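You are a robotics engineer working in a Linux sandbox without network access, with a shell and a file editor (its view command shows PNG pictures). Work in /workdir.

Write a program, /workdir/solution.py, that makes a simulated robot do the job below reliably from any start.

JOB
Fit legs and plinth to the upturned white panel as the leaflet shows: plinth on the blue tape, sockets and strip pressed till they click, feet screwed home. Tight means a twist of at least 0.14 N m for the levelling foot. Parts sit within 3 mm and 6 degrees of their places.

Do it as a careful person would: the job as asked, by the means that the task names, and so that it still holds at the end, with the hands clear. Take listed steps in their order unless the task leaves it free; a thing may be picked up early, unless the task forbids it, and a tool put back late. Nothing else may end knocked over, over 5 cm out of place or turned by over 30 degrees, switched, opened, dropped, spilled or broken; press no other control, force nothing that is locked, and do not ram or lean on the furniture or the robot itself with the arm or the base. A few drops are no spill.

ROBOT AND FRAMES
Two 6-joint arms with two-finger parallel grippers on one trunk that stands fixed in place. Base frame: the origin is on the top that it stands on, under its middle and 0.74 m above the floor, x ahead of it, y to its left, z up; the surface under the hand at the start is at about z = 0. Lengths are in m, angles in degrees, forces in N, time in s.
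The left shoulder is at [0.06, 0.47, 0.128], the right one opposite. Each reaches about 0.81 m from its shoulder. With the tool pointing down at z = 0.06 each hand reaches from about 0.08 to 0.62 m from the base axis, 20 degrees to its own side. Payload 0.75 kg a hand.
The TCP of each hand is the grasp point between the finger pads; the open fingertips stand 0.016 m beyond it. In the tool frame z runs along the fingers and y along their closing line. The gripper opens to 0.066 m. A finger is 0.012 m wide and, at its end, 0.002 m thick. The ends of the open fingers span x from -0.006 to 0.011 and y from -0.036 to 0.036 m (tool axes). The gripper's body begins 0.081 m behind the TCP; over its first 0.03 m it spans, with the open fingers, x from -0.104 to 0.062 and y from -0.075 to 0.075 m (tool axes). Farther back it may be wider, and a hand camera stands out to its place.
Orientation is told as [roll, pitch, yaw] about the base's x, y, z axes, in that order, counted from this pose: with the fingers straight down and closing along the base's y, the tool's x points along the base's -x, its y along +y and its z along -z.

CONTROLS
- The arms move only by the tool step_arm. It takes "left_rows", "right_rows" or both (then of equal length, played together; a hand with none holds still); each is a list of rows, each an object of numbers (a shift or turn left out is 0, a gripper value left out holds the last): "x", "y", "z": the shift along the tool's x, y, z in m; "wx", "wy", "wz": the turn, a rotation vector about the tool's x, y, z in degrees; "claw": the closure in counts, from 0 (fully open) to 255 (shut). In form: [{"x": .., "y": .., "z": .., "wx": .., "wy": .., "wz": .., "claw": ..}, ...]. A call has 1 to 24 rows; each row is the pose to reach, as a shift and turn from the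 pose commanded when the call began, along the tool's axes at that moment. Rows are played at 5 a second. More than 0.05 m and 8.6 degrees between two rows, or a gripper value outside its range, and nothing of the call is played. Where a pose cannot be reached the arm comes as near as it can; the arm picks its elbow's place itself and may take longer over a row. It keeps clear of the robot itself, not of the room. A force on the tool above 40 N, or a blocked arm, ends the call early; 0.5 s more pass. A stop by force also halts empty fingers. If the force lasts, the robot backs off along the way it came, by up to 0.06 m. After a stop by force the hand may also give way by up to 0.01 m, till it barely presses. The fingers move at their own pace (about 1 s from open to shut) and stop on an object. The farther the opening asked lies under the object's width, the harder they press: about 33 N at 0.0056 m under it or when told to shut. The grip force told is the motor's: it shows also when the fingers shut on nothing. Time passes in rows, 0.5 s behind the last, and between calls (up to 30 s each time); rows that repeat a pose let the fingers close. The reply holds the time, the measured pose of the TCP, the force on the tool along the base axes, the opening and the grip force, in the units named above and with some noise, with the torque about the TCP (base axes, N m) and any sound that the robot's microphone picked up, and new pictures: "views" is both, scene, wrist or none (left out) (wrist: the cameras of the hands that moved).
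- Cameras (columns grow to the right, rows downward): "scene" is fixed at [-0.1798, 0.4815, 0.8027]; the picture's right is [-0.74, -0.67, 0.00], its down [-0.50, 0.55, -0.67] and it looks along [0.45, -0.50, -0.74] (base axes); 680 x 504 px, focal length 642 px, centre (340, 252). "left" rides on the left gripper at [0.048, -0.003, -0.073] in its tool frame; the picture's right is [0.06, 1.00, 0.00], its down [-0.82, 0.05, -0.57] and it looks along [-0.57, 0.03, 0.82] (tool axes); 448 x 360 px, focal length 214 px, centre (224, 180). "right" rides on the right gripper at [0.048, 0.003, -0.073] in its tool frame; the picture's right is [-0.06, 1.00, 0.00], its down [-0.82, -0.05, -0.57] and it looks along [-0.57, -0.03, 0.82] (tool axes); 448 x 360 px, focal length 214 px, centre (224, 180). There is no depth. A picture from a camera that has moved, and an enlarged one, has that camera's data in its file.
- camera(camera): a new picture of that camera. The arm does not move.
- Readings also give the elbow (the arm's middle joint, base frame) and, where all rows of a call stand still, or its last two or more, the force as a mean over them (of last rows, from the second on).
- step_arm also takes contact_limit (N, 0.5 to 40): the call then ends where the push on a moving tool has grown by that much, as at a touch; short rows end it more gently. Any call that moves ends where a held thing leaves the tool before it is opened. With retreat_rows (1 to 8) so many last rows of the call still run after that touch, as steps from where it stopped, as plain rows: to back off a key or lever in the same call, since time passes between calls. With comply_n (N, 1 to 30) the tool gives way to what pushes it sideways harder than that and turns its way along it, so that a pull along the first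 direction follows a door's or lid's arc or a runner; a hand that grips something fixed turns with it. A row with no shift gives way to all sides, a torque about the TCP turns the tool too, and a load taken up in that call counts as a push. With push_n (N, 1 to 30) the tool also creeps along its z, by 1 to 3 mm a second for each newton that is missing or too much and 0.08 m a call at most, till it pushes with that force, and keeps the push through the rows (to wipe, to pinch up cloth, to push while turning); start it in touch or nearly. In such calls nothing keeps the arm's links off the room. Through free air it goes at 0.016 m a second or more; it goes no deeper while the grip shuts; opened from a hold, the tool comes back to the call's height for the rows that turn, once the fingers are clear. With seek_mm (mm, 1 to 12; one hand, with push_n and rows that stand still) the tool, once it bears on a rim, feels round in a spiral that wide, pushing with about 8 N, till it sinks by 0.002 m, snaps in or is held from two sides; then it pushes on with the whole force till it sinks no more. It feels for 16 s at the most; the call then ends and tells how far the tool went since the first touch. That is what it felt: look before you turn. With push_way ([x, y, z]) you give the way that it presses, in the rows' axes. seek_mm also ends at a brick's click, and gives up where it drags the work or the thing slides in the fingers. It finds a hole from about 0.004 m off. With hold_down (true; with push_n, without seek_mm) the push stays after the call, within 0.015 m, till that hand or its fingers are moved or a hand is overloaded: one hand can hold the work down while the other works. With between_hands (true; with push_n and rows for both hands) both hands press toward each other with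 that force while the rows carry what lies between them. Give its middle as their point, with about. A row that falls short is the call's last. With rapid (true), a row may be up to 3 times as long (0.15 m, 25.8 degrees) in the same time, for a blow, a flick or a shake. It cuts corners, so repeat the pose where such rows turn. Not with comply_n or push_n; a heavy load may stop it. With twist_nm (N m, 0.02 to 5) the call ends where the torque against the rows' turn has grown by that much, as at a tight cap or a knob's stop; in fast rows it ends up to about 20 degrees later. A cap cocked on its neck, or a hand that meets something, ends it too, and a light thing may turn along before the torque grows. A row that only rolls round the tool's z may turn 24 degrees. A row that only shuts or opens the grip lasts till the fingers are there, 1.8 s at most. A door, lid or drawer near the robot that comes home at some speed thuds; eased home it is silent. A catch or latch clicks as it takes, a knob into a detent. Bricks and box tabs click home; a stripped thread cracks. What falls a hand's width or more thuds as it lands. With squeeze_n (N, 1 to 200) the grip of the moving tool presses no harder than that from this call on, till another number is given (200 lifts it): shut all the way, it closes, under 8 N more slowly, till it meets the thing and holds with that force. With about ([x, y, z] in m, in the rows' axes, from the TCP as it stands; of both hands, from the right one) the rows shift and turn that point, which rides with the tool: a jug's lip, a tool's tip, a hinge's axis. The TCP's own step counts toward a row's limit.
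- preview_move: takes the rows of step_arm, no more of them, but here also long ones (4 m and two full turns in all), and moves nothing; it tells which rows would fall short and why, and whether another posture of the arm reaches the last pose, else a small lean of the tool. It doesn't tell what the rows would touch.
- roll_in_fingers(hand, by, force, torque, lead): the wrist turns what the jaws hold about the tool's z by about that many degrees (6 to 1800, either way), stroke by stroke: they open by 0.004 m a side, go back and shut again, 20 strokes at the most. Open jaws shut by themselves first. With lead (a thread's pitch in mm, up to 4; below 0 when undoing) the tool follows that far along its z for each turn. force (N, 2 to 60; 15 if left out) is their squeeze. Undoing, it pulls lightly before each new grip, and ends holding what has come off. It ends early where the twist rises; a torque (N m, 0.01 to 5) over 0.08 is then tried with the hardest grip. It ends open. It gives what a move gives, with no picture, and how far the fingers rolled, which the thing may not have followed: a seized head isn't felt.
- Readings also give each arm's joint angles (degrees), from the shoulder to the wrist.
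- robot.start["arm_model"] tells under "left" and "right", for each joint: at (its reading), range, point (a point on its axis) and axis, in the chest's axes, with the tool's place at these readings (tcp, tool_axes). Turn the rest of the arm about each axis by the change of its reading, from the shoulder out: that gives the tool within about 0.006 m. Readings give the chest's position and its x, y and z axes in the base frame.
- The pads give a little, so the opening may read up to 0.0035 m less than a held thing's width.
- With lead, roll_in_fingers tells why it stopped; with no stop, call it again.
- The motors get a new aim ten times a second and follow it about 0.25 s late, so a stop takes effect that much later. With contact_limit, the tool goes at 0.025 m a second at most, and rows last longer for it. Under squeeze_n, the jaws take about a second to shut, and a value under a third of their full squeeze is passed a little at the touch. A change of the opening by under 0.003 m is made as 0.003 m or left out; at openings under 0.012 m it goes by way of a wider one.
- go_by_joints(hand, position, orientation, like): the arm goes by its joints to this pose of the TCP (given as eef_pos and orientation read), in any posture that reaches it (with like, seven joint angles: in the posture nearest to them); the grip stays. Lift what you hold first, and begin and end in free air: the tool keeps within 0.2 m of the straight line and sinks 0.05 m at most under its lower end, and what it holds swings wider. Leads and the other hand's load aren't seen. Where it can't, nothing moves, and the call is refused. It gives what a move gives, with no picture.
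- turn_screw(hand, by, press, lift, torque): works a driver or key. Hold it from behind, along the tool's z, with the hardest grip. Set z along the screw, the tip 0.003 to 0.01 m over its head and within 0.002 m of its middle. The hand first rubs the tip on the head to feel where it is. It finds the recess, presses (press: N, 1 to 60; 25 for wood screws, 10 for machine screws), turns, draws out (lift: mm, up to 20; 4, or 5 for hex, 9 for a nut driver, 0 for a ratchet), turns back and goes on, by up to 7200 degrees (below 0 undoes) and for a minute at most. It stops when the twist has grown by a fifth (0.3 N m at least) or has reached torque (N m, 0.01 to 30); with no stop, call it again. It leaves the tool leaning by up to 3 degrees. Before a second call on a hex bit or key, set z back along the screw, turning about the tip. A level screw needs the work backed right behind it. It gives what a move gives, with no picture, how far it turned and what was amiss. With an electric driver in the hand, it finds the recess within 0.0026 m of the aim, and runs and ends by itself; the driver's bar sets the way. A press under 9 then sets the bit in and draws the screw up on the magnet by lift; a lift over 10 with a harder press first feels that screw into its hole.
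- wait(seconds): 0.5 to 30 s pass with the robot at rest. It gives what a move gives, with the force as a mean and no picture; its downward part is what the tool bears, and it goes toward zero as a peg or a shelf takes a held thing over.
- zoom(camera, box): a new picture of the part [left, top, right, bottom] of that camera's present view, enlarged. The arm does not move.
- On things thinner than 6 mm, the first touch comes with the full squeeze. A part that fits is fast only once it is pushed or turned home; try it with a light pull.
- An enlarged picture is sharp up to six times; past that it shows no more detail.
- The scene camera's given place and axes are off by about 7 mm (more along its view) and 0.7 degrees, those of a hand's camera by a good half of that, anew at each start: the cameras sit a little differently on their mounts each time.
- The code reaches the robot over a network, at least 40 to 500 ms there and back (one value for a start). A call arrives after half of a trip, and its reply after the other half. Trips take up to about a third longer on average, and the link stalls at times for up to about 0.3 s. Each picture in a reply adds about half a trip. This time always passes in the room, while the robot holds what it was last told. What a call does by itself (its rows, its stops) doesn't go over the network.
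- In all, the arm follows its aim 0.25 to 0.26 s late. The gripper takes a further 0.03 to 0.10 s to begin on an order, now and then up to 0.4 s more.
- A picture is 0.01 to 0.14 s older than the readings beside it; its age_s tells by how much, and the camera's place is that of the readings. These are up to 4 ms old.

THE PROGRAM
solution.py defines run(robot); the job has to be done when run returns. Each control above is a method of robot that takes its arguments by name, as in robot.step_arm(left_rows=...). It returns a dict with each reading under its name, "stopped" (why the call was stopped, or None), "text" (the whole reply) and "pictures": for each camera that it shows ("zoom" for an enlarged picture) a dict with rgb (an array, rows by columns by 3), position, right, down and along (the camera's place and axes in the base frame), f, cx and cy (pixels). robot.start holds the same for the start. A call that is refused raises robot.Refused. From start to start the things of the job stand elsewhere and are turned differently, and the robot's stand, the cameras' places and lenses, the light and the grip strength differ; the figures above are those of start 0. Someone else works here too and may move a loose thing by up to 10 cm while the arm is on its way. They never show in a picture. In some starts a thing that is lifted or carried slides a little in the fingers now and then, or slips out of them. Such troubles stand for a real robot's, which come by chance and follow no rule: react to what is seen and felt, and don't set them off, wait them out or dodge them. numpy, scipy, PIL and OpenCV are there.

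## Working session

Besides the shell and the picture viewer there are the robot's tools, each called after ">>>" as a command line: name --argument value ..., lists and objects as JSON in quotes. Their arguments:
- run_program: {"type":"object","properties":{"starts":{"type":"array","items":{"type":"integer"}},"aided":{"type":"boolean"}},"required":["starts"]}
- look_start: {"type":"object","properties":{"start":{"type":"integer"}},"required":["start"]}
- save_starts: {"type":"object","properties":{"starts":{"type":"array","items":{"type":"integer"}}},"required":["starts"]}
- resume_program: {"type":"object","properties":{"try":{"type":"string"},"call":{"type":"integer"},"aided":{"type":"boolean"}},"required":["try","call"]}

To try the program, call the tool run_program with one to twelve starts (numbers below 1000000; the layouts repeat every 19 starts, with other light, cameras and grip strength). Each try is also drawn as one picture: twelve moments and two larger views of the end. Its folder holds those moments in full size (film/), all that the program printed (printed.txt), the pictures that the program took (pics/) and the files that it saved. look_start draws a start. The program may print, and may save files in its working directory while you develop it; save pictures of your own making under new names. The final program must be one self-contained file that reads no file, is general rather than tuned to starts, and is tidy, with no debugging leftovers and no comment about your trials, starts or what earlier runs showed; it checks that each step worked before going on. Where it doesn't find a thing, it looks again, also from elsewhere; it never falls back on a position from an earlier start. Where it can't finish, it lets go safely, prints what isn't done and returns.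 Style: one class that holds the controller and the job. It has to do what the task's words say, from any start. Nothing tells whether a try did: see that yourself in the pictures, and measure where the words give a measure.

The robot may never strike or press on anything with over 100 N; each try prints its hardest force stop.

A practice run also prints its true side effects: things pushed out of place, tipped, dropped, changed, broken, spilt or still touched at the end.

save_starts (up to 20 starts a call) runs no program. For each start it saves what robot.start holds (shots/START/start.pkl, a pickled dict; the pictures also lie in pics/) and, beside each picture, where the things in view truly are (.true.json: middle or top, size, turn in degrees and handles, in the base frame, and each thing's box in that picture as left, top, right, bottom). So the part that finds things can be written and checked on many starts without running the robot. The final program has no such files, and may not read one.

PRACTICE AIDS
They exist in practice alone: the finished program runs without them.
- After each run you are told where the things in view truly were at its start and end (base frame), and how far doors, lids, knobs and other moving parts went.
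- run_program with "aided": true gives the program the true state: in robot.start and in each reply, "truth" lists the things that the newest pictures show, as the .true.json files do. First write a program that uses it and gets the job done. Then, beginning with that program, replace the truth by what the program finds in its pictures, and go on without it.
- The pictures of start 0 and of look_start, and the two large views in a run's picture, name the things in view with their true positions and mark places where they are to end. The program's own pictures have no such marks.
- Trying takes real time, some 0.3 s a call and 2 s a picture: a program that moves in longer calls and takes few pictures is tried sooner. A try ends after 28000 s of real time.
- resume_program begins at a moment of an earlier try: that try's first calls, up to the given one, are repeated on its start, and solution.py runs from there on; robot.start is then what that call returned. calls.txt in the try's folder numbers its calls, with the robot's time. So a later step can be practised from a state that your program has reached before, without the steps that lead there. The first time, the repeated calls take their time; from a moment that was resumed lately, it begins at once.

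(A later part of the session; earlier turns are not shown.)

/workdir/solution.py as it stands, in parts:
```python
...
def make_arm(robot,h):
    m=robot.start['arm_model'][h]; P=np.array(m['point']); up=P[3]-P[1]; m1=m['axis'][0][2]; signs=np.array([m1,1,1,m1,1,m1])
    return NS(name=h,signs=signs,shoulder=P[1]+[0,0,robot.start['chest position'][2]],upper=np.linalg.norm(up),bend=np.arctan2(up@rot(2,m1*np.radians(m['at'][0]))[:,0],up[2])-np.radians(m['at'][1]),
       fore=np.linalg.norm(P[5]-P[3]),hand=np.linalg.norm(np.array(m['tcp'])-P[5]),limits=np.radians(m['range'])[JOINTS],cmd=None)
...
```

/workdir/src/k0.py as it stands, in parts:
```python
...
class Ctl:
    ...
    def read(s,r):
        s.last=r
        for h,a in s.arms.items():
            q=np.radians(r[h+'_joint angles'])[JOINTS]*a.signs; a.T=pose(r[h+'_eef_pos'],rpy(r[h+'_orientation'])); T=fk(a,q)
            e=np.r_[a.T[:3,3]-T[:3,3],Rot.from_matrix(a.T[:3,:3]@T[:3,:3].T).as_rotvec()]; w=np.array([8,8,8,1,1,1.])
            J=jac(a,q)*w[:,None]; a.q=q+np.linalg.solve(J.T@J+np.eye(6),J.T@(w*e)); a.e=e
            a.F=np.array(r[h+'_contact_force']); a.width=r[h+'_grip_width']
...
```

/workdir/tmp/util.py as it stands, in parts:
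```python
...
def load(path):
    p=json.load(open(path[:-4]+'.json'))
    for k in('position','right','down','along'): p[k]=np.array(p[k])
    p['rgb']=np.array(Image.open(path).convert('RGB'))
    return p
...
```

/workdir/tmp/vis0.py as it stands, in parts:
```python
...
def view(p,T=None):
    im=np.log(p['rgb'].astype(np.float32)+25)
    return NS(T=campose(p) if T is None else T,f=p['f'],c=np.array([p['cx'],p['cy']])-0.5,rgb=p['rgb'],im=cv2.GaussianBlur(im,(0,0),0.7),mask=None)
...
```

View /workdir/tmp/a.png

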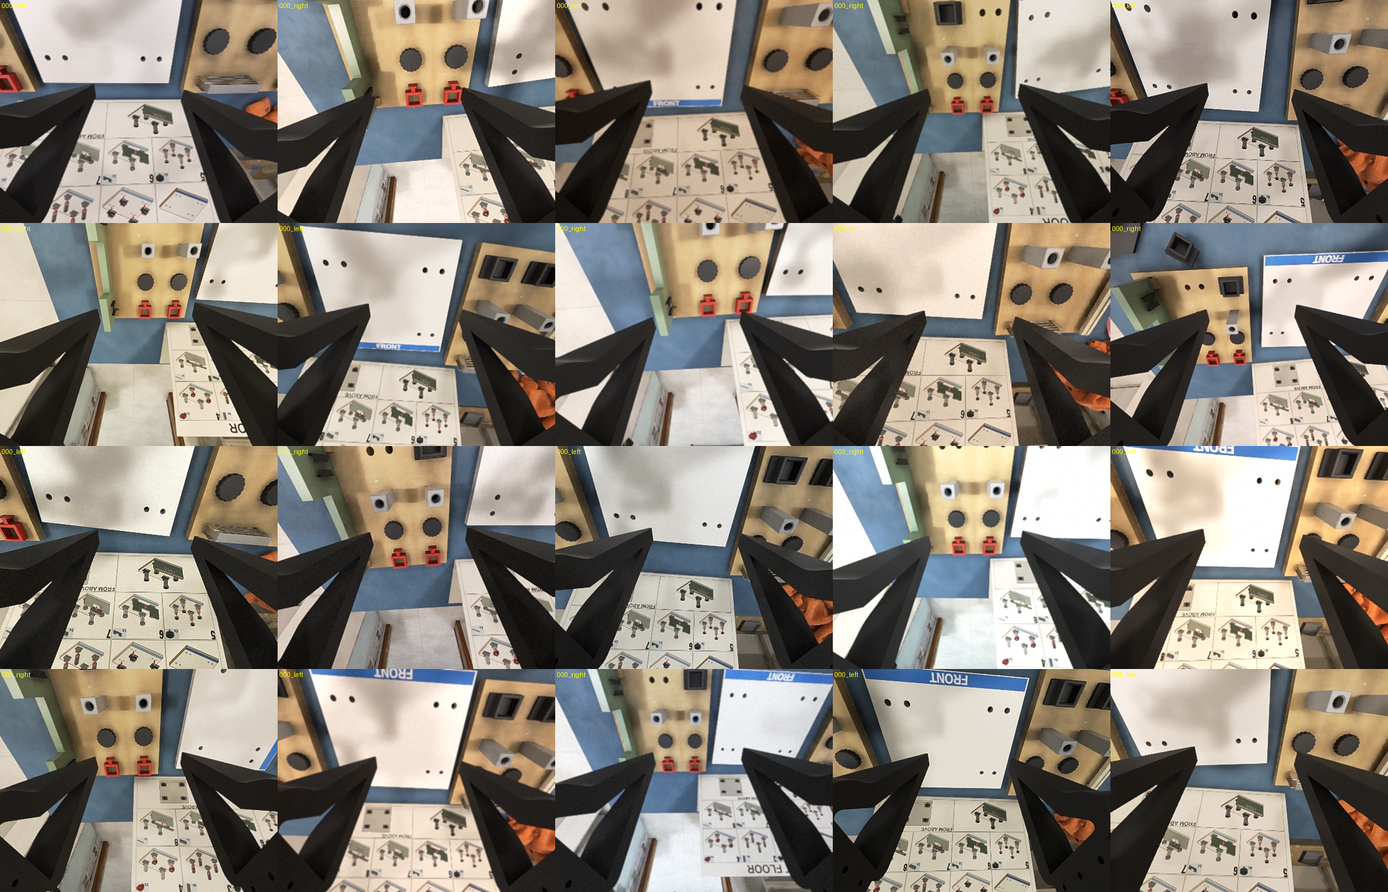

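```bash
cd /workdir && cat > src/a_geo.py <<'EOF'
"""Builds the legged unit floor: sockets, legs, collars, feet, plinth, grille and strip.

Every part is a small solid model whose edges are fitted to the hand cameras' pictures.
Poses are 4 x 4 matrices in metres; the models are drawn in millimetres.
"""
from itertools import product
from types import SimpleNamespace as Record

import cv2
import numpy as np
from scipy.optimize import least_squares
from scipy.spatial import ConvexHull
from scipy.spatial.transform import Rotation

MM = 1e-3
DEG = np.pi / 180
UP = np.array([0.0, 0.0, 1.0])


# ---------------------------------------------------------------- poses

def rot(axis, angle):
    """Rotation matrices about the coordinate axis 0, 1 or 2."""
    angle = np.asarray(angle, float)
    i, j = (axis + 1) % 3, (axis + 2) % 3
    R = np.zeros(angle.shape + (3, 3))
    R[..., axis, axis] = 1
    R[..., i, i] = R[..., j, j] = np.cos(angle)
    R[..., j, i], R[..., i, j] = np.sin(angle), -np.sin(angle)
    return R


def pose(position=(0, 0, 0), R=np.eye(3)):
    position = np.asarray(position, float)
    T = np.zeros(np.broadcast_shapes(position.shape[:-1], R.shape[:-2]) + (4, 4))
    T[..., :3, :3], T[..., :3, 3], T[..., 3, 3] = R, position, 1
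    return T


def inv(T):
    R = np.swapaxes(T[..., :3, :3], -1, -2)
    return pose(-(R @ T[..., :3, 3:])[..., 0], R)


def apply(T, points):
    return points @ np.swapaxes(T[..., :3, :3], -1, -2) + T[..., None, :3, 3]


def bump(T, step):
    """T moved by a shift and a rotation vector in its own axes."""
    return T @ pose(step[:3], Rotation.from_rotvec(step[3:]).as_matrix())


def diff(A, B):
    """The step that bumps A into B."""
    D = inv(A) @ B
    return np.r_[D[:3, 3], Rotation.from_matrix(D[:3, :3]).as_rotvec()]


def lifted(T, height):
    return pose(height * UP) @ T


def spread(shift, turn):
    """Standard deviations of a pose, from millimetres and degrees."""
    return np.r_[np.ones(3) * shift * MM, np.ones(3) * turn * DEG]


def unit(v):
    return v / np.maximum(np.linalg.norm(v, axis=-1, keepdims=True), 1e-12)


# ---------------------------------------------------------------- solids

def box(xs, ys, zs):
    return np.array(list(product(xs, ys, zs)), float)


def lathe(profile, centre=(0, 0), sides=16):
    """A round block from (radius, height) pairs."""
    angles = np.arange(sides) * 2 * np.pi / sides
    return np.array([(centre[0] + r * np.cos(a), centre[1] + r * np.sin(a), z)
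                     for a in angles for r, z in profile])


def frame(profile):
    """The four mitred walls of a square tube, from (half width, height) pairs."""
    wall = np.array([(side * r, r, z) for r, z in profile for side in (-1, 1)], float)
    return [wall @ rot(2, k * np.pi / 2) for k in range(4)]


def stroke(a, b, step, normal=UP, depth=0.0, smooth=False):
    """Edge samples from a to b: point, tangent, outward normal, depth under the skin, smooth."""
    a, b = np.array(a, float), np.array(b, float)
    count = int(np.ceil(np.linalg.norm(b - a) / step))
    return [np.r_[(a + (b - a) * (i + 0.5) / count) * MM, unit(b - a), normal, depth * MM, smooth]
            for i in range(count)]


def circle(centre, radius, z, depth=0.0, sides=12):
    corners = lathe([(radius / np.cos(np.pi / sides), z)], centre, sides)
    return [sample for a, b in zip(corners, np.roll(corners, 1, axis=0))
            for sample in stroke(a, b, 99, depth=depth)]


def solid(blocks, marks=(), step=2.5):
    """A union of convex blocks, with the edges of its surface and the marks drawn on it."""
    hulls = [ConvexHull(block) for block in blocks]
    planes = [np.unique(hull.equations.round(6), axis=0) * [1, 1, 1, MM] for hull in hulls]
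    edges = []
    for hull in hulls:
        for i, j in ((i, j) for i, row in enumerate(hull.neighbors) for j in row if i < j):
            first, second = hull.equations[[i, j], :3]
            if first @ second < 0.999:
                a, b = hull.points[np.intersect1d(hull.simplices[i], hull.simplices[j])]
                edges += stroke(a, b, step, unit(first + second), smooth=first @ second > 0.85)
    edges = np.array(edges)
    across = np.cross(edges[:, 3:6], edges[:, 6:9])
    buried = 0
    for angle in (np.arange(32) + 0.37) * np.pi / 16:
        probes = edges[:, :3] + 0.2 * MM * (np.cos(angle) * edges[:, 6:9] + np.sin(angle) * across)
        buried = buried + np.any([(probes @ P[:, :3].T + P[:, 3]).max(1) < 0 for P in planes], 0)
    edges = edges[(buried != 16) & (buried != 32)]
    edges = edges[np.unique(edges[:, :3].round(4), axis=0, return_index=True)[1]]
    corners = np.vstack(blocks) * MM
    return Record(blocks=[block * MM for block in blocks], planes=planes, corners=corners,
                  edges=np.vstack([edges, *marks]), middle=(corners.min(0) + corners.max(0)) / 2,
                  radius=np.linalg.norm(np.ptp(corners, axis=0)) / 2)


def hidden(shape, T, eye, points, margin=0.0):
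    """Which points the shape at pose T hides from the eye."""
    to_shape = inv(T)
    eye = apply(to_shape, eye[None])[0]
    rays = apply(to_shape, points) - eye
    result = np.zeros(len(points), bool)
    for P in shape.planes:
        slope = rays @ P[:, :3].T
        cut = (margin - P[:, :3] @ eye - P[:, 3]) / np.where(slope == 0, 1e-12, slope)
        result |= np.where(slope < 0, cut, 0).max(1) < np.where(slope >= 0, cut, 1).min(1).clip(max=1)
    return result
EOF
cat > src/c_vis.py <<'EOF'


# ---------------------------------------------------------------- pictures

def project(view, points):
    """Pixel positions and camera coordinates of points."""
    local = (points - view.T[:3, 3]) @ view.T[:3, :3]
    return local[..., :2] / np.maximum(local[..., 2:], 1e-3) * view.f + view.centre, local


def sample(image, pixels, outside=0):
    """Values of an image at the nearest pixels."""
    u, v = np.moveaxis(np.rint(pixels).astype(int), -1, 0)
    inside = (u >= 0) & (v >= 0) & (u < image.shape[1]) & (v < image.shape[0])
    return np.where(inside, image[v * inside, u * inside], outside)


def find_edges(view, shape, T, reach, others):
    """For each visible edge sample, the best picture edge within reach across it."""
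    eye, R, E = view.T[:3, 3], T[:3, :3], shape.edges
    points, normals = apply(T, E[:, :3]), E[:, 6:9] @ R.T
    pixels, local = project(view, points)
    tangents = project(view, points + MM * E[:, 3:6] @ R.T)[0] - pixels
    grazing = np.abs((normals * unit(points - eye)).sum(1)) < 0.2
    i = np.flatnonzero((local[:, 2] > 0.02) & (sample(view.clear, pixels) > 0)
                       & ((E[:, 10] == 0) | grazing)
                       & (np.linalg.norm(tangents, axis=1) > 0.3 * MM * view.f / local[:, 2]))
    i = i[~hidden(shape, T, eye, points[i] + (E[i, 9:10] + 0.1 * MM) * normals[i])]
    for other, where in others:
        i = i[~hidden(other, where, eye, points[i], 0.6 * MM)]
    if len(i) == 0:
        return None
    along = unit(tangents[i])
    across = along[:, ::-1] * [-1, 1]
    span = int(np.clip(np.ceil(reach * view.f / np.median(local[i, 2])), 2, 40))
    offsets = np.arange(-span - 1, span + 1.1, 0.5)
    profile = 0
    for slide in (-1.5, 0, 1.5):
        at = ((pixels[i] + slide * along)[:, None] + offsets[:, None] * across[:, None])
        profile = profile + cv2.remap(view.smooth, at.astype(np.float32), None, cv2.INTER_LINEAR,
                                      borderMode=cv2.BORDER_REPLICATE) / 3
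    slope, offsets = np.linalg.norm(profile[:, 2:] - profile[:, :-2], axis=2), offsets[1:-1]
    contrast = slope / (profile[:, 1:-1].mean(2) + 40)
    peaks = (slope[:, 1:-1] >= slope[:, :-2]) & (slope[:, 1:-1] > slope[:, 2:])
    merit = peaks * np.sqrt(contrast[:, 1:-1]) * np.exp(-(offsets[1:-1] / span) ** 2)
    rows, k = np.arange(len(i)), merit.argmax(1) + 1
    before, peak, after = (slope[rows, k + d] for d in (-1, 0, 1))
    offset = offsets[k] + 0.25 * (before - after) / np.minimum(before - 2 * peak + after, -1e-6)
    weight = (merit.max(1) > 0) * np.clip((contrast[rows, k] - 0.02) / 0.08, 0, 1)
    return Record(view=view, index=i, across=across, weight=weight,
                  found=pixels[i] + np.clip(offset, -99, 99)[:, None] * across)


def fit(views, shape, prior, sigma, reaches, others=(), start=None):
    """Pose of a shape from its edges, looked for within shrinking reaches (mm).

    The result tells the pose, what the pictures alone say of it (info), how many samples
    were in view, and the share of them that lie on an edge (support).
    """
    T = prior if start is None else start
    stiffness = np.diag(1 / sigma ** 2) if np.ndim(sigma) == 1 else np.linalg.inv(sigma)
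    for reach in reaches:
        matches = [m for m in (find_edges(v, shape, T, reach * MM, others) for v in views) if m]
        for _ in range(3):
            info, pull, hits, seen = np.zeros((6, 6)), np.zeros(6), 0.0, 0
            for m in matches:
                points = shape.edges[m.index, :3]
                pixels, local = project(m.view, apply(T, points))
                miss = ((m.found - pixels) * m.across).sum(1)
                zoom = m.view.f / local[:, 2]
                lever = np.c_[m.across, -(m.across * local[:, :2]).sum(1) / local[:, 2]]
                lever = lever * zoom[:, None] @ (m.view.T[:3, :3].T @ T[:3, :3])
                J = np.c_[lever, np.cross(points, lever)]
                scale = np.maximum(0.6, 0.3 * reach * MM * zoom)
                weight = 0.3 * m.weight / (scale * (1 + (miss / scale) ** 2)) ** 2
                info += J.T @ (J * weight[:, None])
                pull += J.T @ (weight * miss)
                hits += m.weight @ np.exp(-(miss / np.maximum(1.0, 0.8 * MM * zoom)) ** 2)
                seen += len(miss)
            T = bump(T, np.linalg.solve(info + stiffness, pull - stiffness @ diff(prior, T)))
    return Record(T=T, info=info, seen=seen, support=hits / max(seen, 1))
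EOF
cat > tmp/lib.py <<'EOF'
import sys,pickle,glob,json,time,os
from PIL import Image
for f in sorted(glob.glob('/workdir/src/[a-f]_*.py')): exec(compile(open(f).read(),f,'exec'))
np.set_printoptions(precision=2,suppress=True,linewidth=180)
def campose(p): return pose(p['position'],Rotation.from_matrix(np.c_[p['right'],p['down'],p['along']]).as_matrix())
def mkview(p,T=None):
    return Record(T=campose(p) if T is None else T,f=p['f'],centre=np.array([p['cx'],p['cy']])-0.5,rgb=p['rgb'],smooth=cv2.GaussianBlur(p['rgb'].astype(np.float32),(0,0),0.7),clear=np.pad(np.ones((p['rgb'].shape[0]-6,p['rgb'].shape[1]-6),np.uint8),3))
def loadpic(path):
    p=json.load(open(path[:-4]+'.json')); p['rgb']=np.array(Image.open(path).convert('RGB')); return p
def toolpose(r,h): return pose(r[h+'_eef_pos'],Rotation.from_euler('xyz',r[h+'_orientation'],degrees=True).as_matrix()@np.diag([-1.,1,-1]))
def draw(v,items,scale=2,gamma=1.0,r=12):
    im=cv2.resize((255*(v.rgb/255.)**gamma).astype(np.uint8),None,fx=scale,fy=scale,interpolation=cv2.INTER_CUBIC)
    for k,(shape,T) in enumerate(items):
        m=find_edges(v,shape,T,0.001,[it for j,it in enumerate(items) if j!=k])
        if m is None: continue
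        for q in project(v,apply(T,shape.edges[m.index,:3]))[0]:
            cv2.circle(im,tuple(((q+0.5)*scale*16-8).astype(int)),r,(0,255,0),-1,cv2.LINE_AA,4)
    return im
def tile(ims,cols,out='tmp/a.png'):
    ims=list(ims)
    while len(ims)%cols: ims.append(0*ims[0])
    Image.fromarray(np.vstack([np.hstack(ims[i:i+cols]) for i in range(0,len(ims),cols)])).save(out)
EOF
cat > tmp/f3.py <<'EOF'
exec(open('tmp/lib.py').read())
def fing(P,w):
    x0,x1,y0,ax,ay,bx,by,th=P; E=[]
    for s in(-1,1):
        y=w/2+y0
        for a,b,n in(((x0,s*y,16),(x0-ax*40,s*(y+ay*40),-24),14),((x1,s*(y+th),16),(x1+bx*30,s*(y+th+by*30),-14),14),((x0,s*y,16),(x1,s*y,16),6)):
            a,b=np.array(a),np.array(b); E+=[np.r_[(a+(b-a)*t)*MM,unit(b-a),UP,0,0] for t in np.linspace(0.1,0.9,n)]
    return Record(edges=np.array(E),planes=[])
V=[];G=[];W=[]
log=pickle.load(open('runs/007_start2/log.pkl','rb'))
for l in log:
    r=l[2]
    if r.get('pictures'):
        if 'right_eef_pos' in r: last=r
        for k,p in r['pictures'].items():
            if k in('right',): V.append(mkview(p,inv(toolpose(last,'right'))@campose(p))); G.append(0); W.append(last['right_grip_width']*1000)
V,G,W=V[:5],G[:5],W[:5]; print(W)
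for k in range(19):
    s=pickle.load(open(f'shots/{k}/start.pkl','rb'))
    for h in('left','right'):
        p=s['pictures'][h]; V.append(mkview(p,inv(toolpose(s,h))@campose(p))); G.append(G[-1]+1); W.append(s[h+'_grip_width']*1000)
print('nominal mounts sd',np.std([diff(V[6].T,v.T) for v in V[6::2]],0)*[1e3,1e3,1e3,57,57,57],'f',[round(v.f) for v in V[5:]])
P=np.array([-6,6,0,0.3,0.02,0.3,0.32,2.]); sig=spread(2.2,0.25); D=np.zeros((G[-1]+1,6))
def darkfit(v,w):
    # translation by brute force on the dark/bright step across the edges
    E=fing(P,w).edges; best=None; g=np.log(v.smooth.max(2)+20); 
    S=np.array(list(product(np.arange(-8,8.1,1),repeat=3)))*MM
    X=E[None,:,:3]+S[:,None]; u=project(v,X)[0]; t=unit(project(v,X+MM*E[:,3:6])[0]-u); n=t[...,::-1]*[-1,1]
    sg=np.concatenate([np.r_[np.ones(14),-np.ones(14),-np.ones(6)]*s for s in(-1,1)])
    sc=(np.clip((sample(g,u+3*n)-sample(g,u-3*n))*sg,-.6,.6)); sc=np.abs(sc.mean(1))-0.001*((S/0.003)**2).sum(1)
    return S[sc.argmax()]
for i,v in enumerate(V):
    if i>=5 or i==0: D[G[i],:3]=darkfit(v,W[i])
for reach in(3,2,1.5,1,0.7):
    ms=[find_edges(v,fing(P,w),bump(np.eye(4),D[g]),reach*MM,()) for v,g,w in zip(V,G,W)]
    def res(x):
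        d=x[8:].reshape(-1,6)*1e-3; o=[(d/sig).ravel()*0.5,(x[:8]-[-6,6,0,0.3,0.02,0.3,0.32,2.])/[5,5,1,.1,.1,.1,.1,.3]*.5]
        sh={w:fing(x[:8],w) for w in set(W)}
        for m,g,w in zip(ms,G,W):
            u=project(m.view,apply(bump(np.eye(4),d[g]),sh[w].edges[m.index,:3]))[0]; r=((m.found-u)*m.across).sum(1)*np.sqrt(m.weight); o.append(np.sign(r)*np.sqrt(np.log1p((r/.5)**2))*.5*(3 if g==0 else 1))
        return np.concatenate(o)
    s=least_squares(res,np.r_[P,D.ravel()*1e3],max_nfev=6); P=s.x[:8]; D=s.x[8:].reshape(-1,6)*1e-3
    print(reach,P,np.median(np.abs(s.fun)))
print('mean',D.mean(0)*[1e3,1e3,1e3,57,57,57],'sd',D.std(0)*[1e3,1e3,1e3,57,57,57]); print(D[0]*1e3)
tile([draw(V[i],[(fing(P,W[i]),bump(np.eye(4),D[G[i]]))],1,0.6)[60:300] for i in(0,2,3,5,8,14,19,27,33)],3)
EOF
time python3 tmp/f3.py
```

```text
[65.9, 48.9, 33.0, 16.0, 0.0]
nominal mounts sd [0.59 0.47 0.3  0.07 0.06 0.06] f [214, 214, 214, 214, 214, 214, 214, 214, 214, 214, 214, 214, 214, 214, 214, 214, 214, 214, 214, 214, 214, 214, 214, 214, 214, 214, 214, 214, 214, 214, 214, 214, 214, 214, 214, 214, 214, 214]
3 [-1.8   8.09 -0.02  0.58  0.21  0.21  0.41  0.62] 0.26411312697950695
2 [-1.85  8.17 -0.12  0.42  0.13  0.22  0.38  1.3 ] 0.15532388307523315
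1.5 [-1.8   8.29 -0.11  0.38  0.11  0.21  0.41  0.82] 0.11966235619057491
1 [-1.74  8.31 -0.13  0.37  0.11  0.21  0.42  0.88] 0.11292900250940258
0.7 [-1.73  8.32 -0.12  0.38  0.11  0.21  0.42  0.87] 0.10724236585418398
mean [ 0.03  0.92  1.01 -0.02  0.    0.02] sd [2.97 2.32 3.61 0.17 0.13 0.32]
[-1.84  0.77 -2.84  1.04 -4.63 -6.12]
real	0m54.017s
user	0m59.860s
sys	0m0.564s
```

View /workdir/tmp/a.png

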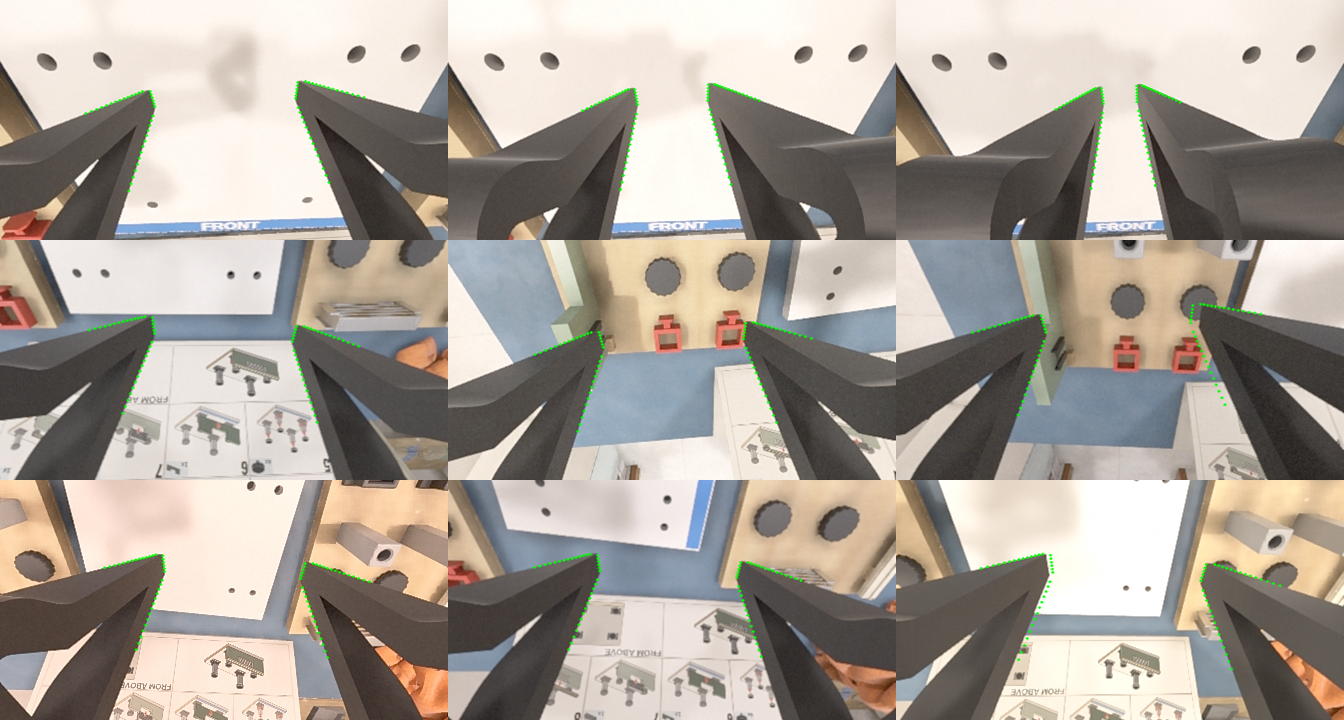

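```bash
cd /workdir && cat > src/d_arm.py <<'EOF'


# ---------------------------------------------------------------- arms

JOINTS = [0, 1, 3, 4, 5, 6]
FLIP = np.diag([-1.0, 1.0, -1.0])
FLANGE = rot(1, np.pi / 2)


def make_arm(start, name):
    """Link lengths of an arm from its given model; the left arm's joints are mirrored."""
    model = start["arm_model"][name]
    points, at = np.array(model["point"]), np.radians(model["at"])
    mirror, upper = model["axis"][0][2], points[3] - points[1]
    return Record(
        name=name, side=np.sign(points[1, 1]), signs=np.array([mirror, 1, 1, mirror, 1, mirror]),
        shoulder=points[1] + start["chest position"][2] * UP, upper=np.linalg.norm(upper),
        bend=np.arctan2(upper @ rot(2, mirror * at[0])[:, 0], upper[2]) - at[1],
        fore=np.linalg.norm(points[5] - points[3]), hand=np.linalg.norm(model["tcp"] - points[5]),
        limits=np.radians(model["range"])[JOINTS], offset=np.zeros(6), aim=None)


def forward(arm, q):
    """Tool poses for joint angles."""
    q = np.moveaxis(np.asarray(q), -1, 0)
    waist = rot(2, q[0])
    forearm = waist @ rot(1, q[1] + q[2] - np.pi / 2)
    R = forearm @ rot(0, q[3]) @ rot(1, q[4]) @ rot(0, q[5]) @ FLANGE
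    return pose(arm.shoulder + arm.upper * (waist @ rot(1, q[1] + arm.bend))[..., 2]
                + arm.fore * forearm[..., 0] + arm.hand * R[..., 2], R)


def inverse(arm, T):
    """Joint angles, elbow up, for tool poses; NaN where they are out of reach."""
    wrist = T[..., :3, 3] - arm.hand * T[..., :3, 2] - arm.shoulder
    reach = np.linalg.norm(wrist, axis=-1)
    cosine = (reach ** 2 - arm.upper ** 2 - arm.fore ** 2) / (2 * arm.upper * arm.fore)
    elbow = np.arccos(np.where(np.abs(cosine) <= 1, cosine, np.nan))
    q1, q3 = np.arctan2(wrist[..., 1], wrist[..., 0]), elbow + arm.bend
    q2 = (np.arccos(wrist[..., 2] / reach) - arm.bend
          - np.arctan2(arm.fore * np.sin(elbow), arm.upper + arm.fore * np.cos(elbow)))
    forearm = rot(2, q1) @ rot(1, q2 + q3 - np.pi / 2)
    W = np.swapaxes(forearm, -1, -2) @ T[..., :3, :3] @ FLANGE.T
    return np.stack([q1, q2, q3, np.arctan2(W[..., 1, 0], -W[..., 2, 0]),
                     np.arccos(np.clip(W[..., 0, 0], -1, 1)),
                     np.arctan2(W[..., 0, 1], W[..., 0, 2])], -1)


def jacobian(arm, q):
    """Tool shift and turn, in base axes, for each radian of each joint."""
    T, nudged = forward(arm, q), forward(arm, q + 1e-5 * np.eye(6))
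    turns = Rotation.from_matrix(nudged[:, :3, :3] @ T[:3, :3].T).as_rotvec()
    return np.c_[nudged[:, :3, 3] - T[:3, 3], turns].T / 1e-5


def friction(arm, q):
    """How far each joint hangs past its aim, and the half width of its dead band."""
    out = np.linalg.norm(forward(arm, q)[..., :2, 3] - arm.shoulder[:2], axis=-1)[..., None]
    sag = np.array([0, 0, 0.3, 0, 0.03, 0]) + out * [0, 2.8, 0, 0, 0, 0]
    band = np.array([0.18, 0.45, 0.4, 0.2, 0.33, 0.1]) + out * [0, 1.4, 0, 0, 0, 0]
    return sag * DEG, band * DEG


def tool_pose(position, yaw=0.0, pitch=0.0, roll=0.0):
    """A downward tool whose camera looks toward yaw, leaned forward and sideways (degrees)."""
    return pose(position, rot(2, yaw * DEG) @ rot(1, -pitch * DEG) @ rot(0, roll * DEG) @ FLIP)
EOF
cat > src/x_survey.py <<'EOF'
import pickle
SURVEY=[(0.17,0.27,0.26,0,0,0),(0.36,0.27,0.26,0,0,0),(0.33,0.27,0.28,-90,0,0),(0.3,0.08,0.24,-90,0,0),(0.28,0.04,0.22,0,0,0),(0.29,0.06,0.16,-40,20,0),(0.3,0.02,0.17,20,-10,-25),
(0.36,0.08,0.17,90,0,0),(0.34,0.06,0.17,180,0,20),(0.24,0.2,0.24,170,0,0),(0.33,0.3,0.28,90,0,0)]
def run(robot):
    arms=[make_arm(robot.start,h) for h in('left','right')]; log=[]
    def jump(a,T):
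        q=inverse(a,T); o=Rotation.from_matrix(T[:3,:3]@FLIP).as_euler('xyz',degrees=True)
        return robot.go_by_joints(hand=a.name,position=T[:3,3].tolist(),orientation=o.tolist(),like=np.insert(np.degrees(q*a.signs),2,0).tolist())
    for a in arms: jump(a,tool_pose([0.26,0.47*a.side,0.27]))
    sc=robot.camera(camera='scene')
    for a in arms:
        for x,y,z,yaw,pitch,roll in SURVEY:
            try: r=jump(a,tool_pose([x,y*a.side,z],yaw*a.side,pitch,roll*a.side))
            except Exception as e: print(x,y,z,e); continue
            robot.wait(seconds=0.5); c=robot.camera(camera=a.name); log.append((a.name,r,c))
        jump(a,tool_pose([0.26,0.47*a.side,0.27]))
    pickle.dump((robot.start,sc,log),open('log.pkl','wb'))
EOF
cat > tmp/t.py <<'EOF'
exec(open('tmp/lib.py').read()); exec(open('src/x_survey.py').read())
st=pickle.load(open('shots/0/start.pkl','rb')); a=make_arm(st,'left')
for x,y,z,yaw,pitch,roll in SURVEY: print(np.degrees(inverse(a,tool_pose([x,y,z],yaw,pitch,roll))))
EOF
python3 tmp/t.py; cat src/a_geo.py src/d_arm.py src/x_survey.py > solution.py
```

```text
[-61.19 -24.42 107.93  -0.    96.49 -61.19]
[-33.69   0.53  83.3   -0.    96.17 -33.69]
[-36.53  -3.72  84.42   0.    99.3   53.47]
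[-58.39  20.88  59.01   0.   100.1   31.61]
[-62.9   26.5   53.94  -0.    99.55 -62.9 ]
[-64.11  10.63  91.72   9.32  59.6  -27.56]
[-56.23  15.53  84.63 -17.32  58.37 -72.13]
[ -52.43   27.67   61.63   -0.     90.7  -142.43]
[-50.67  16.95  80.7  -13.6   67.21 132.95]
[-56.31  -6.62  95.31   0.    91.31 133.69]
[ -32.2    -6.97   88.01   -0.     98.95 -122.2 ]
```

>>> run_program --starts '[1,2,4,11,13,14,17,18]' --aided true

```text
start 1: the program ran to its end; ended at 81 s after 71 calls; force stops 0; side effects: none; picture: runs/013_start1/film.png
truly, at the start (base frame, m): slim unit floor panel middle [0.309, -0.052, 0.009], turned -177.0 degrees; square leg middle [0.303, 0.183, 0.06], turned -91.0 degrees; square leg middle [0.302, -0.243, 0.06], turned -92.0 degrees; square leg middle [0.304, 0.267, 0.06], turned -91.0 degrees; square leg middle [0.298, -0.327, 0.06], turned -92.0 degrees; red plinth collar middle [0.445, -0.249, 0.031], turned -92.0 degrees; red plinth collar middle [0.442, -0.333, 0.031], turned -92.0 degrees; notched green plinth middle [0.329, -0.418, 0.066], turned -2.0 degrees; vent grille middle [0.448, 0.223, 0.045], turned -91.0 degrees; leg socket middle [0.192, 0.126, 0.018], turned 155.0 degrees; levelling foot middle [0.375, 0.129, 0.014], turned 160.0 degrees; leg socket middle [0.167, -0.244, 0.018], turned -110.0 degrees; levelling foot middle [0.372, -0.246, 0.021], turned -92.0 degrees; leg socket middle [0.234, 0.268, 0.031], turned -91.0 degrees; levelling foot middle [0.374, 0.266, 0.021], turned -91.0 degrees; leg socket middle [0.228, -0.324, 0.031], turned -92.0 degrees
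truly, at the end (base frame, m): slim unit floor panel middle [0.309, -0.052, 0.009], turned -177.0 degrees; square leg middle [0.302, -0.243, 0.06], turned -92.0 degrees; square leg middle [0.304, 0.267, 0.06], turned -91.0 degrees; square leg middle [0.298, -0.327, 0.06], turned -92.0 degrees; red plinth collar middle [0.445, -0.249, 0.031], turned -92.0 degrees; red plinth collar middle [0.442, -0.333, 0.031], turned -92.0 degrees; notched green plinth middle [0.329, -0.418, 0.066], turned -2.0 degrees; vent grille middle [0.448, 0.223, 0.045], turned -91.0 degrees; leg socket middle [0.192, 0.126, 0.018], turned 155.0 degrees; leg socket middle [0.167, -0.244, 0.018], turned -110.0 degrees; levelling foot middle [0.372, -0.246, 0.021], turned -92.0 degrees; leg socket middle [0.234, 0.268, 0.031], turned -91.0 degrees; levelling foot middle [0.374, 0.266, 0.021], turned -91.0 degrees; leg socket middle [0.228, -0.324, 0.031], turned -92.0 degrees; levelling foot middle [0.368, -0.33, 0.021], turned -92.0 degrees; plinth sealing strip middle [0.34, 0.361, 0.041], turned -1.0 degrees

start 2: the program ran to its end; ended at 80 s after 71 calls; force stops 0; side effects: none; picture: runs/013_start2/film.png
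truly, at the start (base frame, m): slim unit floor panel middle [0.358, 0.01, 0.009], turned 90.0 degrees; square leg middle [0.3, 0.229, 0.06], turned -89.0 degrees; square leg middle [0.307, -0.181, 0.06], turned -89.0 degrees; square leg middle [0.298, 0.313, 0.06], turned -89.0 degrees; square leg middle [0.308, -0.265, 0.06], turned -89.0 degrees; red plinth collar middle [0.451, -0.18, 0.031], turned -89.0 degrees; red plinth collar middle [0.452, -0.264, 0.031], turned -89.0 degrees; notched green plinth middle [0.344, -0.355, 0.066], turned 1.0 degrees; vent grille middle [0.444, 0.274, 0.045], turned -89.0 degrees; leg socket middle [0.23, 0.227, 0.031], turned -89.0 degrees; levelling foot middle [0.37, 0.23, 0.021], turned -89.0 degrees; leg socket middle [0.237, -0.182, 0.031], turned -89.0 degrees; levelling foot middle [0.377, -0.181, 0.021], turned -89.0 degrees; leg socket middle [0.228, 0.311, 0.031], turned -89.0 degrees; levelling foot middle [0.368, 0.314, 0.021], turned -89.0 degrees; leg socket middle [0.238, -0.266, 0.031], turned -89.0 degrees
truly, at the end (base frame, m): slim unit floor panel middle [0.358, 0.01, 0.009], turned 90.0 degrees; square leg middle [0.3, 0.229, 0.06], turned -89.0 degrees; square leg middle [0.307, -0.181, 0.06], turned -89.0 degrees; square leg middle [0.298, 0.313, 0.06], turned -89.0 degrees; square leg middle [0.308, -0.265, 0.06], turned -89.0 degrees; red plinth collar middle [0.451, -0.18, 0.031], turned -89.0 degrees; red plinth collar middle [0.452, -0.264, 0.031], turned -89.0 degrees; notched green plinth middle [0.344, -0.355, 0.066], turned 1.0 degrees; vent grille middle [0.444, 0.274, 0.045], turned -89.0 degrees; leg socket middle [0.23, 0.227, 0.031], turned -89.0 degrees; levelling foot middle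 [0.37, 0.23, 0.021], turned -89.0 degrees; leg socket middle [0.237, -0.182, 0.031], turned -89.0 degrees; levelling foot middle [0.377, -0.181, 0.021], turned -89.0 degrees; leg socket middle [0.228, 0.311, 0.031], turned -89.0 degrees; levelling foot middle [0.368, 0.314, 0.021], turned -89.0 degrees; leg socket middle [0.238, -0.266, 0.031], turned -89.0 degrees

start 4: the program ran to its end; ended at 94 s after 71 calls; force stops 0; side effects: none; picture: runs/013_start4/film.png
truly, at the start (base frame, m): slim unit floor panel middle [0.352, -0.047, 0.009], turned -90.0 degrees; square leg middle [0.312, 0.174, 0.06], turned -83.0 degrees; square leg middle [0.313, -0.239, 0.06], turned -90.0 degrees; square leg middle [0.301, 0.257, 0.06], turned -83.0 degrees; square leg middle [0.313, -0.323, 0.06], turned -90.0 degrees; red plinth collar middle [0.457, -0.239, 0.031], turned -90.0 degrees; red plinth collar middle [0.456, -0.323, 0.031], turned -90.0 degrees; notched green plinth middle [0.348, -0.413, 0.066], turned 0.0 degrees; vent grille middle [0.45, 0.233, 0.045], turned -83.0 degrees; leg socket middle [0.242, 0.165, 0.031], turned -83.0 degrees; levelling foot middle [0.381, 0.182, 0.021], turned -83.0 degrees; levelling foot middle [0.383, -0.239, 0.021], turned -90.0 degrees; leg socket middle [0.232, 0.248, 0.031], turned -83.0 degrees; levelling foot middle [0.371, 0.266, 0.021], turned -83.0 degrees; leg socket middle [0.174, -0.264, 0.019], turned 11.0 degrees; levelling foot middle [0.383, -0.323, 0.021], turned -90.0 degrees
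truly, at the end (base frame, m): slim unit floor panel middle [0.352, -0.047, 0.009], turned -90.0 degrees; square leg middle [0.312, 0.174, 0.06], turned -83.0 degrees; square leg middle [0.313, -0.239, 0.06], turned -90.0 degrees; square leg middle [0.301, 0.257, 0.06], turned -83.0 degrees; square leg middle [0.313, -0.323, 0.06], turned -90.0 degrees; red plinth collar middle [0.457, -0.239, 0.031], turned -90.0 degrees; red plinth collar middle [0.456, -0.323, 0.031], turned -90.0 degrees; notched green plinth middle [0.348, -0.413, 0.066], turned 0.0 degrees; vent grille middle [0.45, 0.233, 0.045], turned -83.0 degrees; leg socket middle [0.242, 0.165, 0.031], turned -83.0 degrees; levelling foot middle [0.381, 0.182, 0.021], turned -83.0 degrees; leg socket middle [0.243, -0.239, 0.031], turned -90.0 degrees; levelling foot middle [0.383, -0.239, 0.021], turned -90.0 degrees; leg socket middle [0.232, 0.248, 0.031], turned -83.0 degrees; levelling foot middle [0.371, 0.266, 0.021], turned -83.0 degrees; leg socket middle [0.174, -0.264, 0.019], turned 11.0 degrees

start 11: the program ran to its end; ended at 83 s after 71 calls; force stops 0; side effects: none; picture: runs/013_start11/film.png
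truly, at the start (base frame, m): slim unit floor panel middle [0.279, -0.02, 0.009], turned 175.0 degrees; square leg middle [0.303, 0.171, 0.06], turned -92.0 degrees; square leg middle [0.323, -0.231, 0.06], turned -90.0 degrees; square leg middle [0.306, 0.255, 0.06], turned -92.0 degrees; square leg middle [0.323, -0.315, 0.06], turned -90.0 degrees; red plinth collar middle [0.467, -0.231, 0.031], turned -90.0 degrees; red plinth collar middle [0.467, -0.315, 0.031], turned -90.0 degrees; notched green plinth middle [0.358, -0.405, 0.066], turned 0.0 degrees; vent grille middle [0.449, 0.208, 0.045], turned -92.0 degrees; leg socket middle [0.233, 0.173, 0.031], turned -92.0 degrees; levelling foot middle [0.373, 0.168, 0.021], turned -92.0 degrees; leg socket middle [0.253, -0.231, 0.031], turned -90.0 degrees; levelling foot middle [0.393, -0.231, 0.021], turned -90.0 degrees; leg socket middle [0.236, 0.257, 0.031], turned -92.0 degrees; levelling foot middle [0.376, 0.252, 0.021], turned -92.0 degrees; leg socket middle [0.168, -0.322, 0.019], turned 115.0 degrees
truly, at the end (base frame, m): slim unit floor panel middle [0.279, -0.02, 0.009], turned 175.0 degrees; square leg middle [0.303, 0.171, 0.06], turned -92.0 degrees; square leg middle [0.323, -0.231, 0.06], turned -90.0 degrees; square leg middle [0.306, 0.255, 0.06], turned -92.0 degrees; square leg middle [0.323, -0.315, 0.06], turned -90.0 degrees; red plinth collar middle [0.467, -0.231, 0.031], turned -90.0 degrees; red plinth collar middle [0.467, -0.315, 0.031], turned -90.0 degrees; notched green plinth middle [0.358, -0.405, 0.066], turned 0.0 degrees; vent grille middle [0.449, 0.208, 0.045], turned -92.0 degrees; leg socket middle [0.233, 0.173, 0.031], turned -92.0 degrees; levelling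 foot middle [0.373, 0.168, 0.021], turned -92.0 degrees; leg socket middle [0.253, -0.231, 0.031], turned -90.0 degrees; levelling foot middle [0.393, -0.231, 0.021], turned -90.0 degrees; leg socket middle [0.236, 0.257, 0.031], turned -92.0 degrees; levelling foot middle [0.376, 0.252, 0.021], turned -92.0 degrees; leg socket middle [0.168, -0.322, 0.019], turned 115.0 degrees

start 13: the program ran to its end; ended at 102 s after 71 calls; force stops 0; side effects: none; picture: runs/013_start13/film.png
truly, at the start (base frame, m): slim unit floor panel middle [0.323, -0.039, 0.009], turned -92.0 degrees; square leg middle [0.31, 0.181, 0.06], turned -88.0 degrees; square leg middle [0.315, -0.232, 0.06], turned -90.0 degrees; square leg middle [0.307, 0.265, 0.06], turned -88.0 degrees; square leg middle [0.315, -0.316, 0.06], turned -90.0 degrees; red plinth collar middle [0.458, -0.232, 0.031], turned -90.0 degrees; red plinth collar middle [0.458, -0.316, 0.031], turned -90.0 degrees; notched green plinth middle [0.35, -0.406, 0.066], turned 0.0 degrees; vent grille middle [0.454, 0.228, 0.045], turned -88.0 degrees; leg socket middle [0.24, 0.179, 0.031], turned -88.0 degrees; levelling foot middle [0.38, 0.184, 0.021], turned -88.0 degrees; leg socket middle [0.171, -0.249, 0.019], turned -135.0 degrees; levelling foot middle [0.385, -0.232, 0.021], turned -90.0 degrees; leg socket middle [0.237, 0.263, 0.031], turned -88.0 degrees; levelling foot middle [0.377, 0.268, 0.021], turned -88.0 degrees; leg socket middle [0.172, -0.336, 0.018], turned -76.0 degrees
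truly, at the end (base frame, m): slim unit floor panel middle [0.323, -0.039, 0.009], turned -92.0 degrees; square leg middle [0.315, -0.232, 0.06], turned -90.0 degrees; square leg middle [0.307, 0.265, 0.06], turned -88.0 degrees; square leg middle [0.315, -0.316, 0.06], turned -90.0 degrees; red plinth collar middle [0.458, -0.232, 0.031], turned -90.0 degrees; red plinth collar middle [0.458, -0.316, 0.031], turned -90.0 degrees; notched green plinth middle [0.35, -0.406, 0.066], turned 0.0 degrees; vent grille middle [0.454, 0.228, 0.045], turned -88.0 degrees; leg socket middle [0.171, -0.249, 0.019], turned -135.0 degrees; levelling foot middle [0.385, -0.232, 0.021], turned -90.0 degrees; leg socket middle [0.237, 0.263, 0.031], turned -88.0 degrees; levelling foot middle [0.377, 0.268, 0.021], turned -88.0 degrees; leg socket middle [0.172, -0.336, 0.018], turned -76.0 degrees; levelling foot middle [0.385, -0.316, 0.021], turned -90.0 degrees; plinth sealing strip middle [0.339, 0.36, 0.041], turned 2.0 degrees; pink polishing cloth middle [0.378, 0.507, 0.016], its own corners [[0.252, 0.471, 0.002], [0.348, 0.524, 0.001], [0.471, 0.617, 0.001], [0.434, 0.442, 0.001]], 24% lying open

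start 14: the program ran to its end; ended at 82 s after 71 calls; force stops 0; side effects: none; picture: runs/013_start14/film.png
truly, at the start (base frame, m): slim unit floor panel middle [0.338, -0.026, 0.009], turned -91.0 degrees; square leg middle [0.309, 0.172, 0.06], turned -89.0 degrees; square leg middle [0.315, -0.232, 0.06], turned -90.0 degrees; square leg middle [0.308, 0.256, 0.06], turned -89.0 degrees; square leg middle [0.315, -0.316, 0.06], turned -90.0 degrees; red plinth collar middle [0.458, -0.232, 0.031], turned -90.0 degrees; red plinth collar middle [0.458, -0.316, 0.031], turned -90.0 degrees; notched green plinth middle [0.35, -0.406, 0.066], turned 0.0 degrees; vent grille middle [0.453, 0.215, 0.045], turned -89.0 degrees; leg socket middle [0.239, 0.171, 0.031], turned -89.0 degrees; levelling foot middle [0.379, 0.172, 0.021], turned -89.0 degrees; leg socket middle [0.245, -0.232, 0.031], turned -90.0 degrees; levelling foot middle [0.385, -0.232, 0.021], turned -90.0 degrees; leg socket middle [0.238, 0.255, 0.031], turned -89.0 degrees; levelling foot middle [0.378, 0.256, 0.021], turned -89.0 degrees; leg socket middle [0.168, -0.302, 0.019], turned -93.0 degrees
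truly, at the end (base frame, m): slim unit floor panel middle [0.338, -0.026, 0.009], turned -91.0 degrees; square leg middle [0.309, 0.172, 0.06], turned -89.0 degrees; square leg middle [0.315, -0.232, 0.06], turned -90.0 degrees; square leg middle [0.308, 0.256, 0.06], turned -89.0 degrees; square leg middle [0.315, -0.316, 0.06], turned -90.0 degrees; red plinth collar middle [0.458, -0.232, 0.031], turned -90.0 degrees; red plinth collar middle [0.458, -0.316, 0.031], turned -90.0 degrees; notched green plinth middle [0.35, -0.406, 0.066], turned 0.0 degrees; vent grille middle [0.453, 0.215, 0.045], turned -89.0 degrees; leg socket middle [0.239, 0.171, 0.031], turned -89.0 degrees; levelling foot middle [0.379, 0.172, 0.021], turned -89.0 degrees; leg socket middle [0.245, -0.232, 0.031], turned -90.0 degrees; levelling foot middle [0.385, -0.232, 0.021], turned -90.0 degrees; leg socket middle [0.238, 0.255, 0.031], turned -89.0 degrees; levelling foot middle [0.378, 0.256, 0.021], turned -89.0 degrees; leg socket middle [0.168, -0.302, 0.019], turned -93.0 degrees

start 17: the program ran to its end; ended at 90 s after 71 calls; force stops 0; side effects: none; picture: runs/013_start17/film.png
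truly, at the start (base frame, m): slim unit floor panel middle [0.348, -0.088, 0.009], turned -92.0 degrees; square leg middle [0.318, 0.125, 0.06], turned -90.0 degrees; square leg middle [0.315, -0.282, 0.06], turned -90.0 degrees; square leg middle [0.318, 0.209, 0.06], turned -90.0 degrees; square leg middle [0.315, -0.366, 0.06], turned -90.0 degrees; red plinth collar middle [0.458, -0.282, 0.031], turned -90.0 degrees; red plinth collar middle [0.458, -0.366, 0.031], turned -90.0 degrees; notched green plinth middle [0.35, -0.456, 0.066], turned 0.0 degrees; vent grille middle [0.463, 0.167, 0.045], turned -90.0 degrees; leg socket middle [0.248, 0.125, 0.031], turned -90.0 degrees; levelling foot middle [0.388, 0.125, 0.021], turned -90.0 degrees; leg socket middle [0.245, -0.282, 0.031], turned -90.0 degrees; levelling foot middle [0.385, -0.282, 0.021], turned -90.0 degrees; levelling foot middle [0.388, 0.209, 0.021], turned -90.0 degrees; leg socket middle [0.177, -0.375, 0.019], turned -115.0 degrees; levelling foot middle [0.385, -0.366, 0.021], turned -90.0 degrees
truly, at the end (base frame, m): slim unit floor panel middle [0.348, -0.088, 0.009], turned -92.0 degrees; square leg middle [0.318, 0.125, 0.06], turned -90.0 degrees; square leg middle [0.315, -0.282, 0.06], turned -90.0 degrees; square leg middle [0.318, 0.209, 0.06], turned -90.0 degrees; square leg middle [0.315, -0.366, 0.06], turned -90.0 degrees; red plinth collar middle [0.458, -0.282, 0.031], turned -90.0 degrees; red plinth collar middle [0.458, -0.366, 0.031], turned -90.0 degrees; notched green plinth middle [0.35, -0.456, 0.066], turned 0.0 degrees; vent grille middle [0.463, 0.167, 0.045], turned -90.0 degrees; leg socket middle [0.248, 0.125, 0.031], turned -90.0 degrees; levelling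 foot middle [0.388, 0.125, 0.021], turned -90.0 degrees; leg socket middle [0.245, -0.282, 0.031], turned -90.0 degrees; levelling foot middle [0.385, -0.282, 0.021], turned -90.0 degrees; leg socket middle [0.27, 0.363, 0.024], turned 96.0 degrees; levelling foot middle [0.388, 0.209, 0.021], turned -90.0 degrees; leg socket middle [0.177, -0.375, 0.019], turned -115.0 degrees

start 18: the program ran to its end; ended at 85 s after 71 calls; force stops 0; side effects: none; picture: runs/013_start18/film.png
truly, at the start (base frame, m): slim unit floor panel middle [0.348, -0.021, 0.009], turned -90.0 degrees; square leg middle [0.315, 0.172, 0.06], turned -90.0 degrees; square leg middle [0.315, -0.232, 0.06], turned -90.0 degrees; square leg middle [0.315, 0.256, 0.06], turned -90.0 degrees; square leg middle [0.315, -0.316, 0.06], turned -90.0 degrees; red plinth collar middle [0.458, -0.232, 0.031], turned -90.0 degrees; red plinth collar middle [0.458, -0.316, 0.031], turned -90.0 degrees; notched green plinth middle [0.35, -0.406, 0.066], turned 0.0 degrees; vent grille middle [0.46, 0.214, 0.045], turned -90.0 degrees; leg socket middle [0.245, 0.172, 0.031], turned -90.0 degrees; levelling foot middle [0.385, 0.172, 0.021], turned -90.0 degrees; leg socket middle [0.173, -0.269, 0.018], turned 124.0 degrees; levelling foot middle [0.385, -0.232, 0.021], turned -90.0 degrees; leg socket middle [0.245, 0.256, 0.031], turned -90.0 degrees; levelling foot middle [0.385, 0.256, 0.021], turned -90.0 degrees; leg socket middle [0.167, -0.327, 0.019], turned -137.0 degrees
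truly, at the end (base frame, m): slim unit floor panel middle [0.348, -0.021, 0.009], turned -90.0 degrees; square leg middle [0.315, 0.172, 0.06], turned -90.0 degrees; square leg middle [0.315, -0.232, 0.06], turned -90.0 degrees; square leg middle [0.315, 0.256, 0.06], turned -90.0 degrees; square leg middle [0.315, -0.316, 0.06], turned -90.0 degrees; red plinth collar middle [0.458, -0.232, 0.031], turned -90.0 degrees; red plinth collar middle [0.458, -0.316, 0.031], turned -90.0 degrees; notched green plinth middle [0.35, -0.406, 0.066], turned 0.0 degrees; vent grille middle [0.46, 0.214, 0.045], turned -90.0 degrees; leg socket middle [0.245, 0.172, 0.031], turned -90.0 degrees; levelling foot middle [0.385, 0.172, 0.021], turned -90.0 degrees; leg socket middle [0.173, -0.269, 0.018], turned 124.0 degrees; levelling foot middle [0.385, -0.232, 0.021], turned -90.0 degrees; leg socket middle [0.245, 0.256, 0.031], turned -90.0 degrees; levelling foot middle [0.385, 0.256, 0.021], turned -90.0 degrees; leg socket middle [0.167, -0.327, 0.019], turned -137.0 degrees
```

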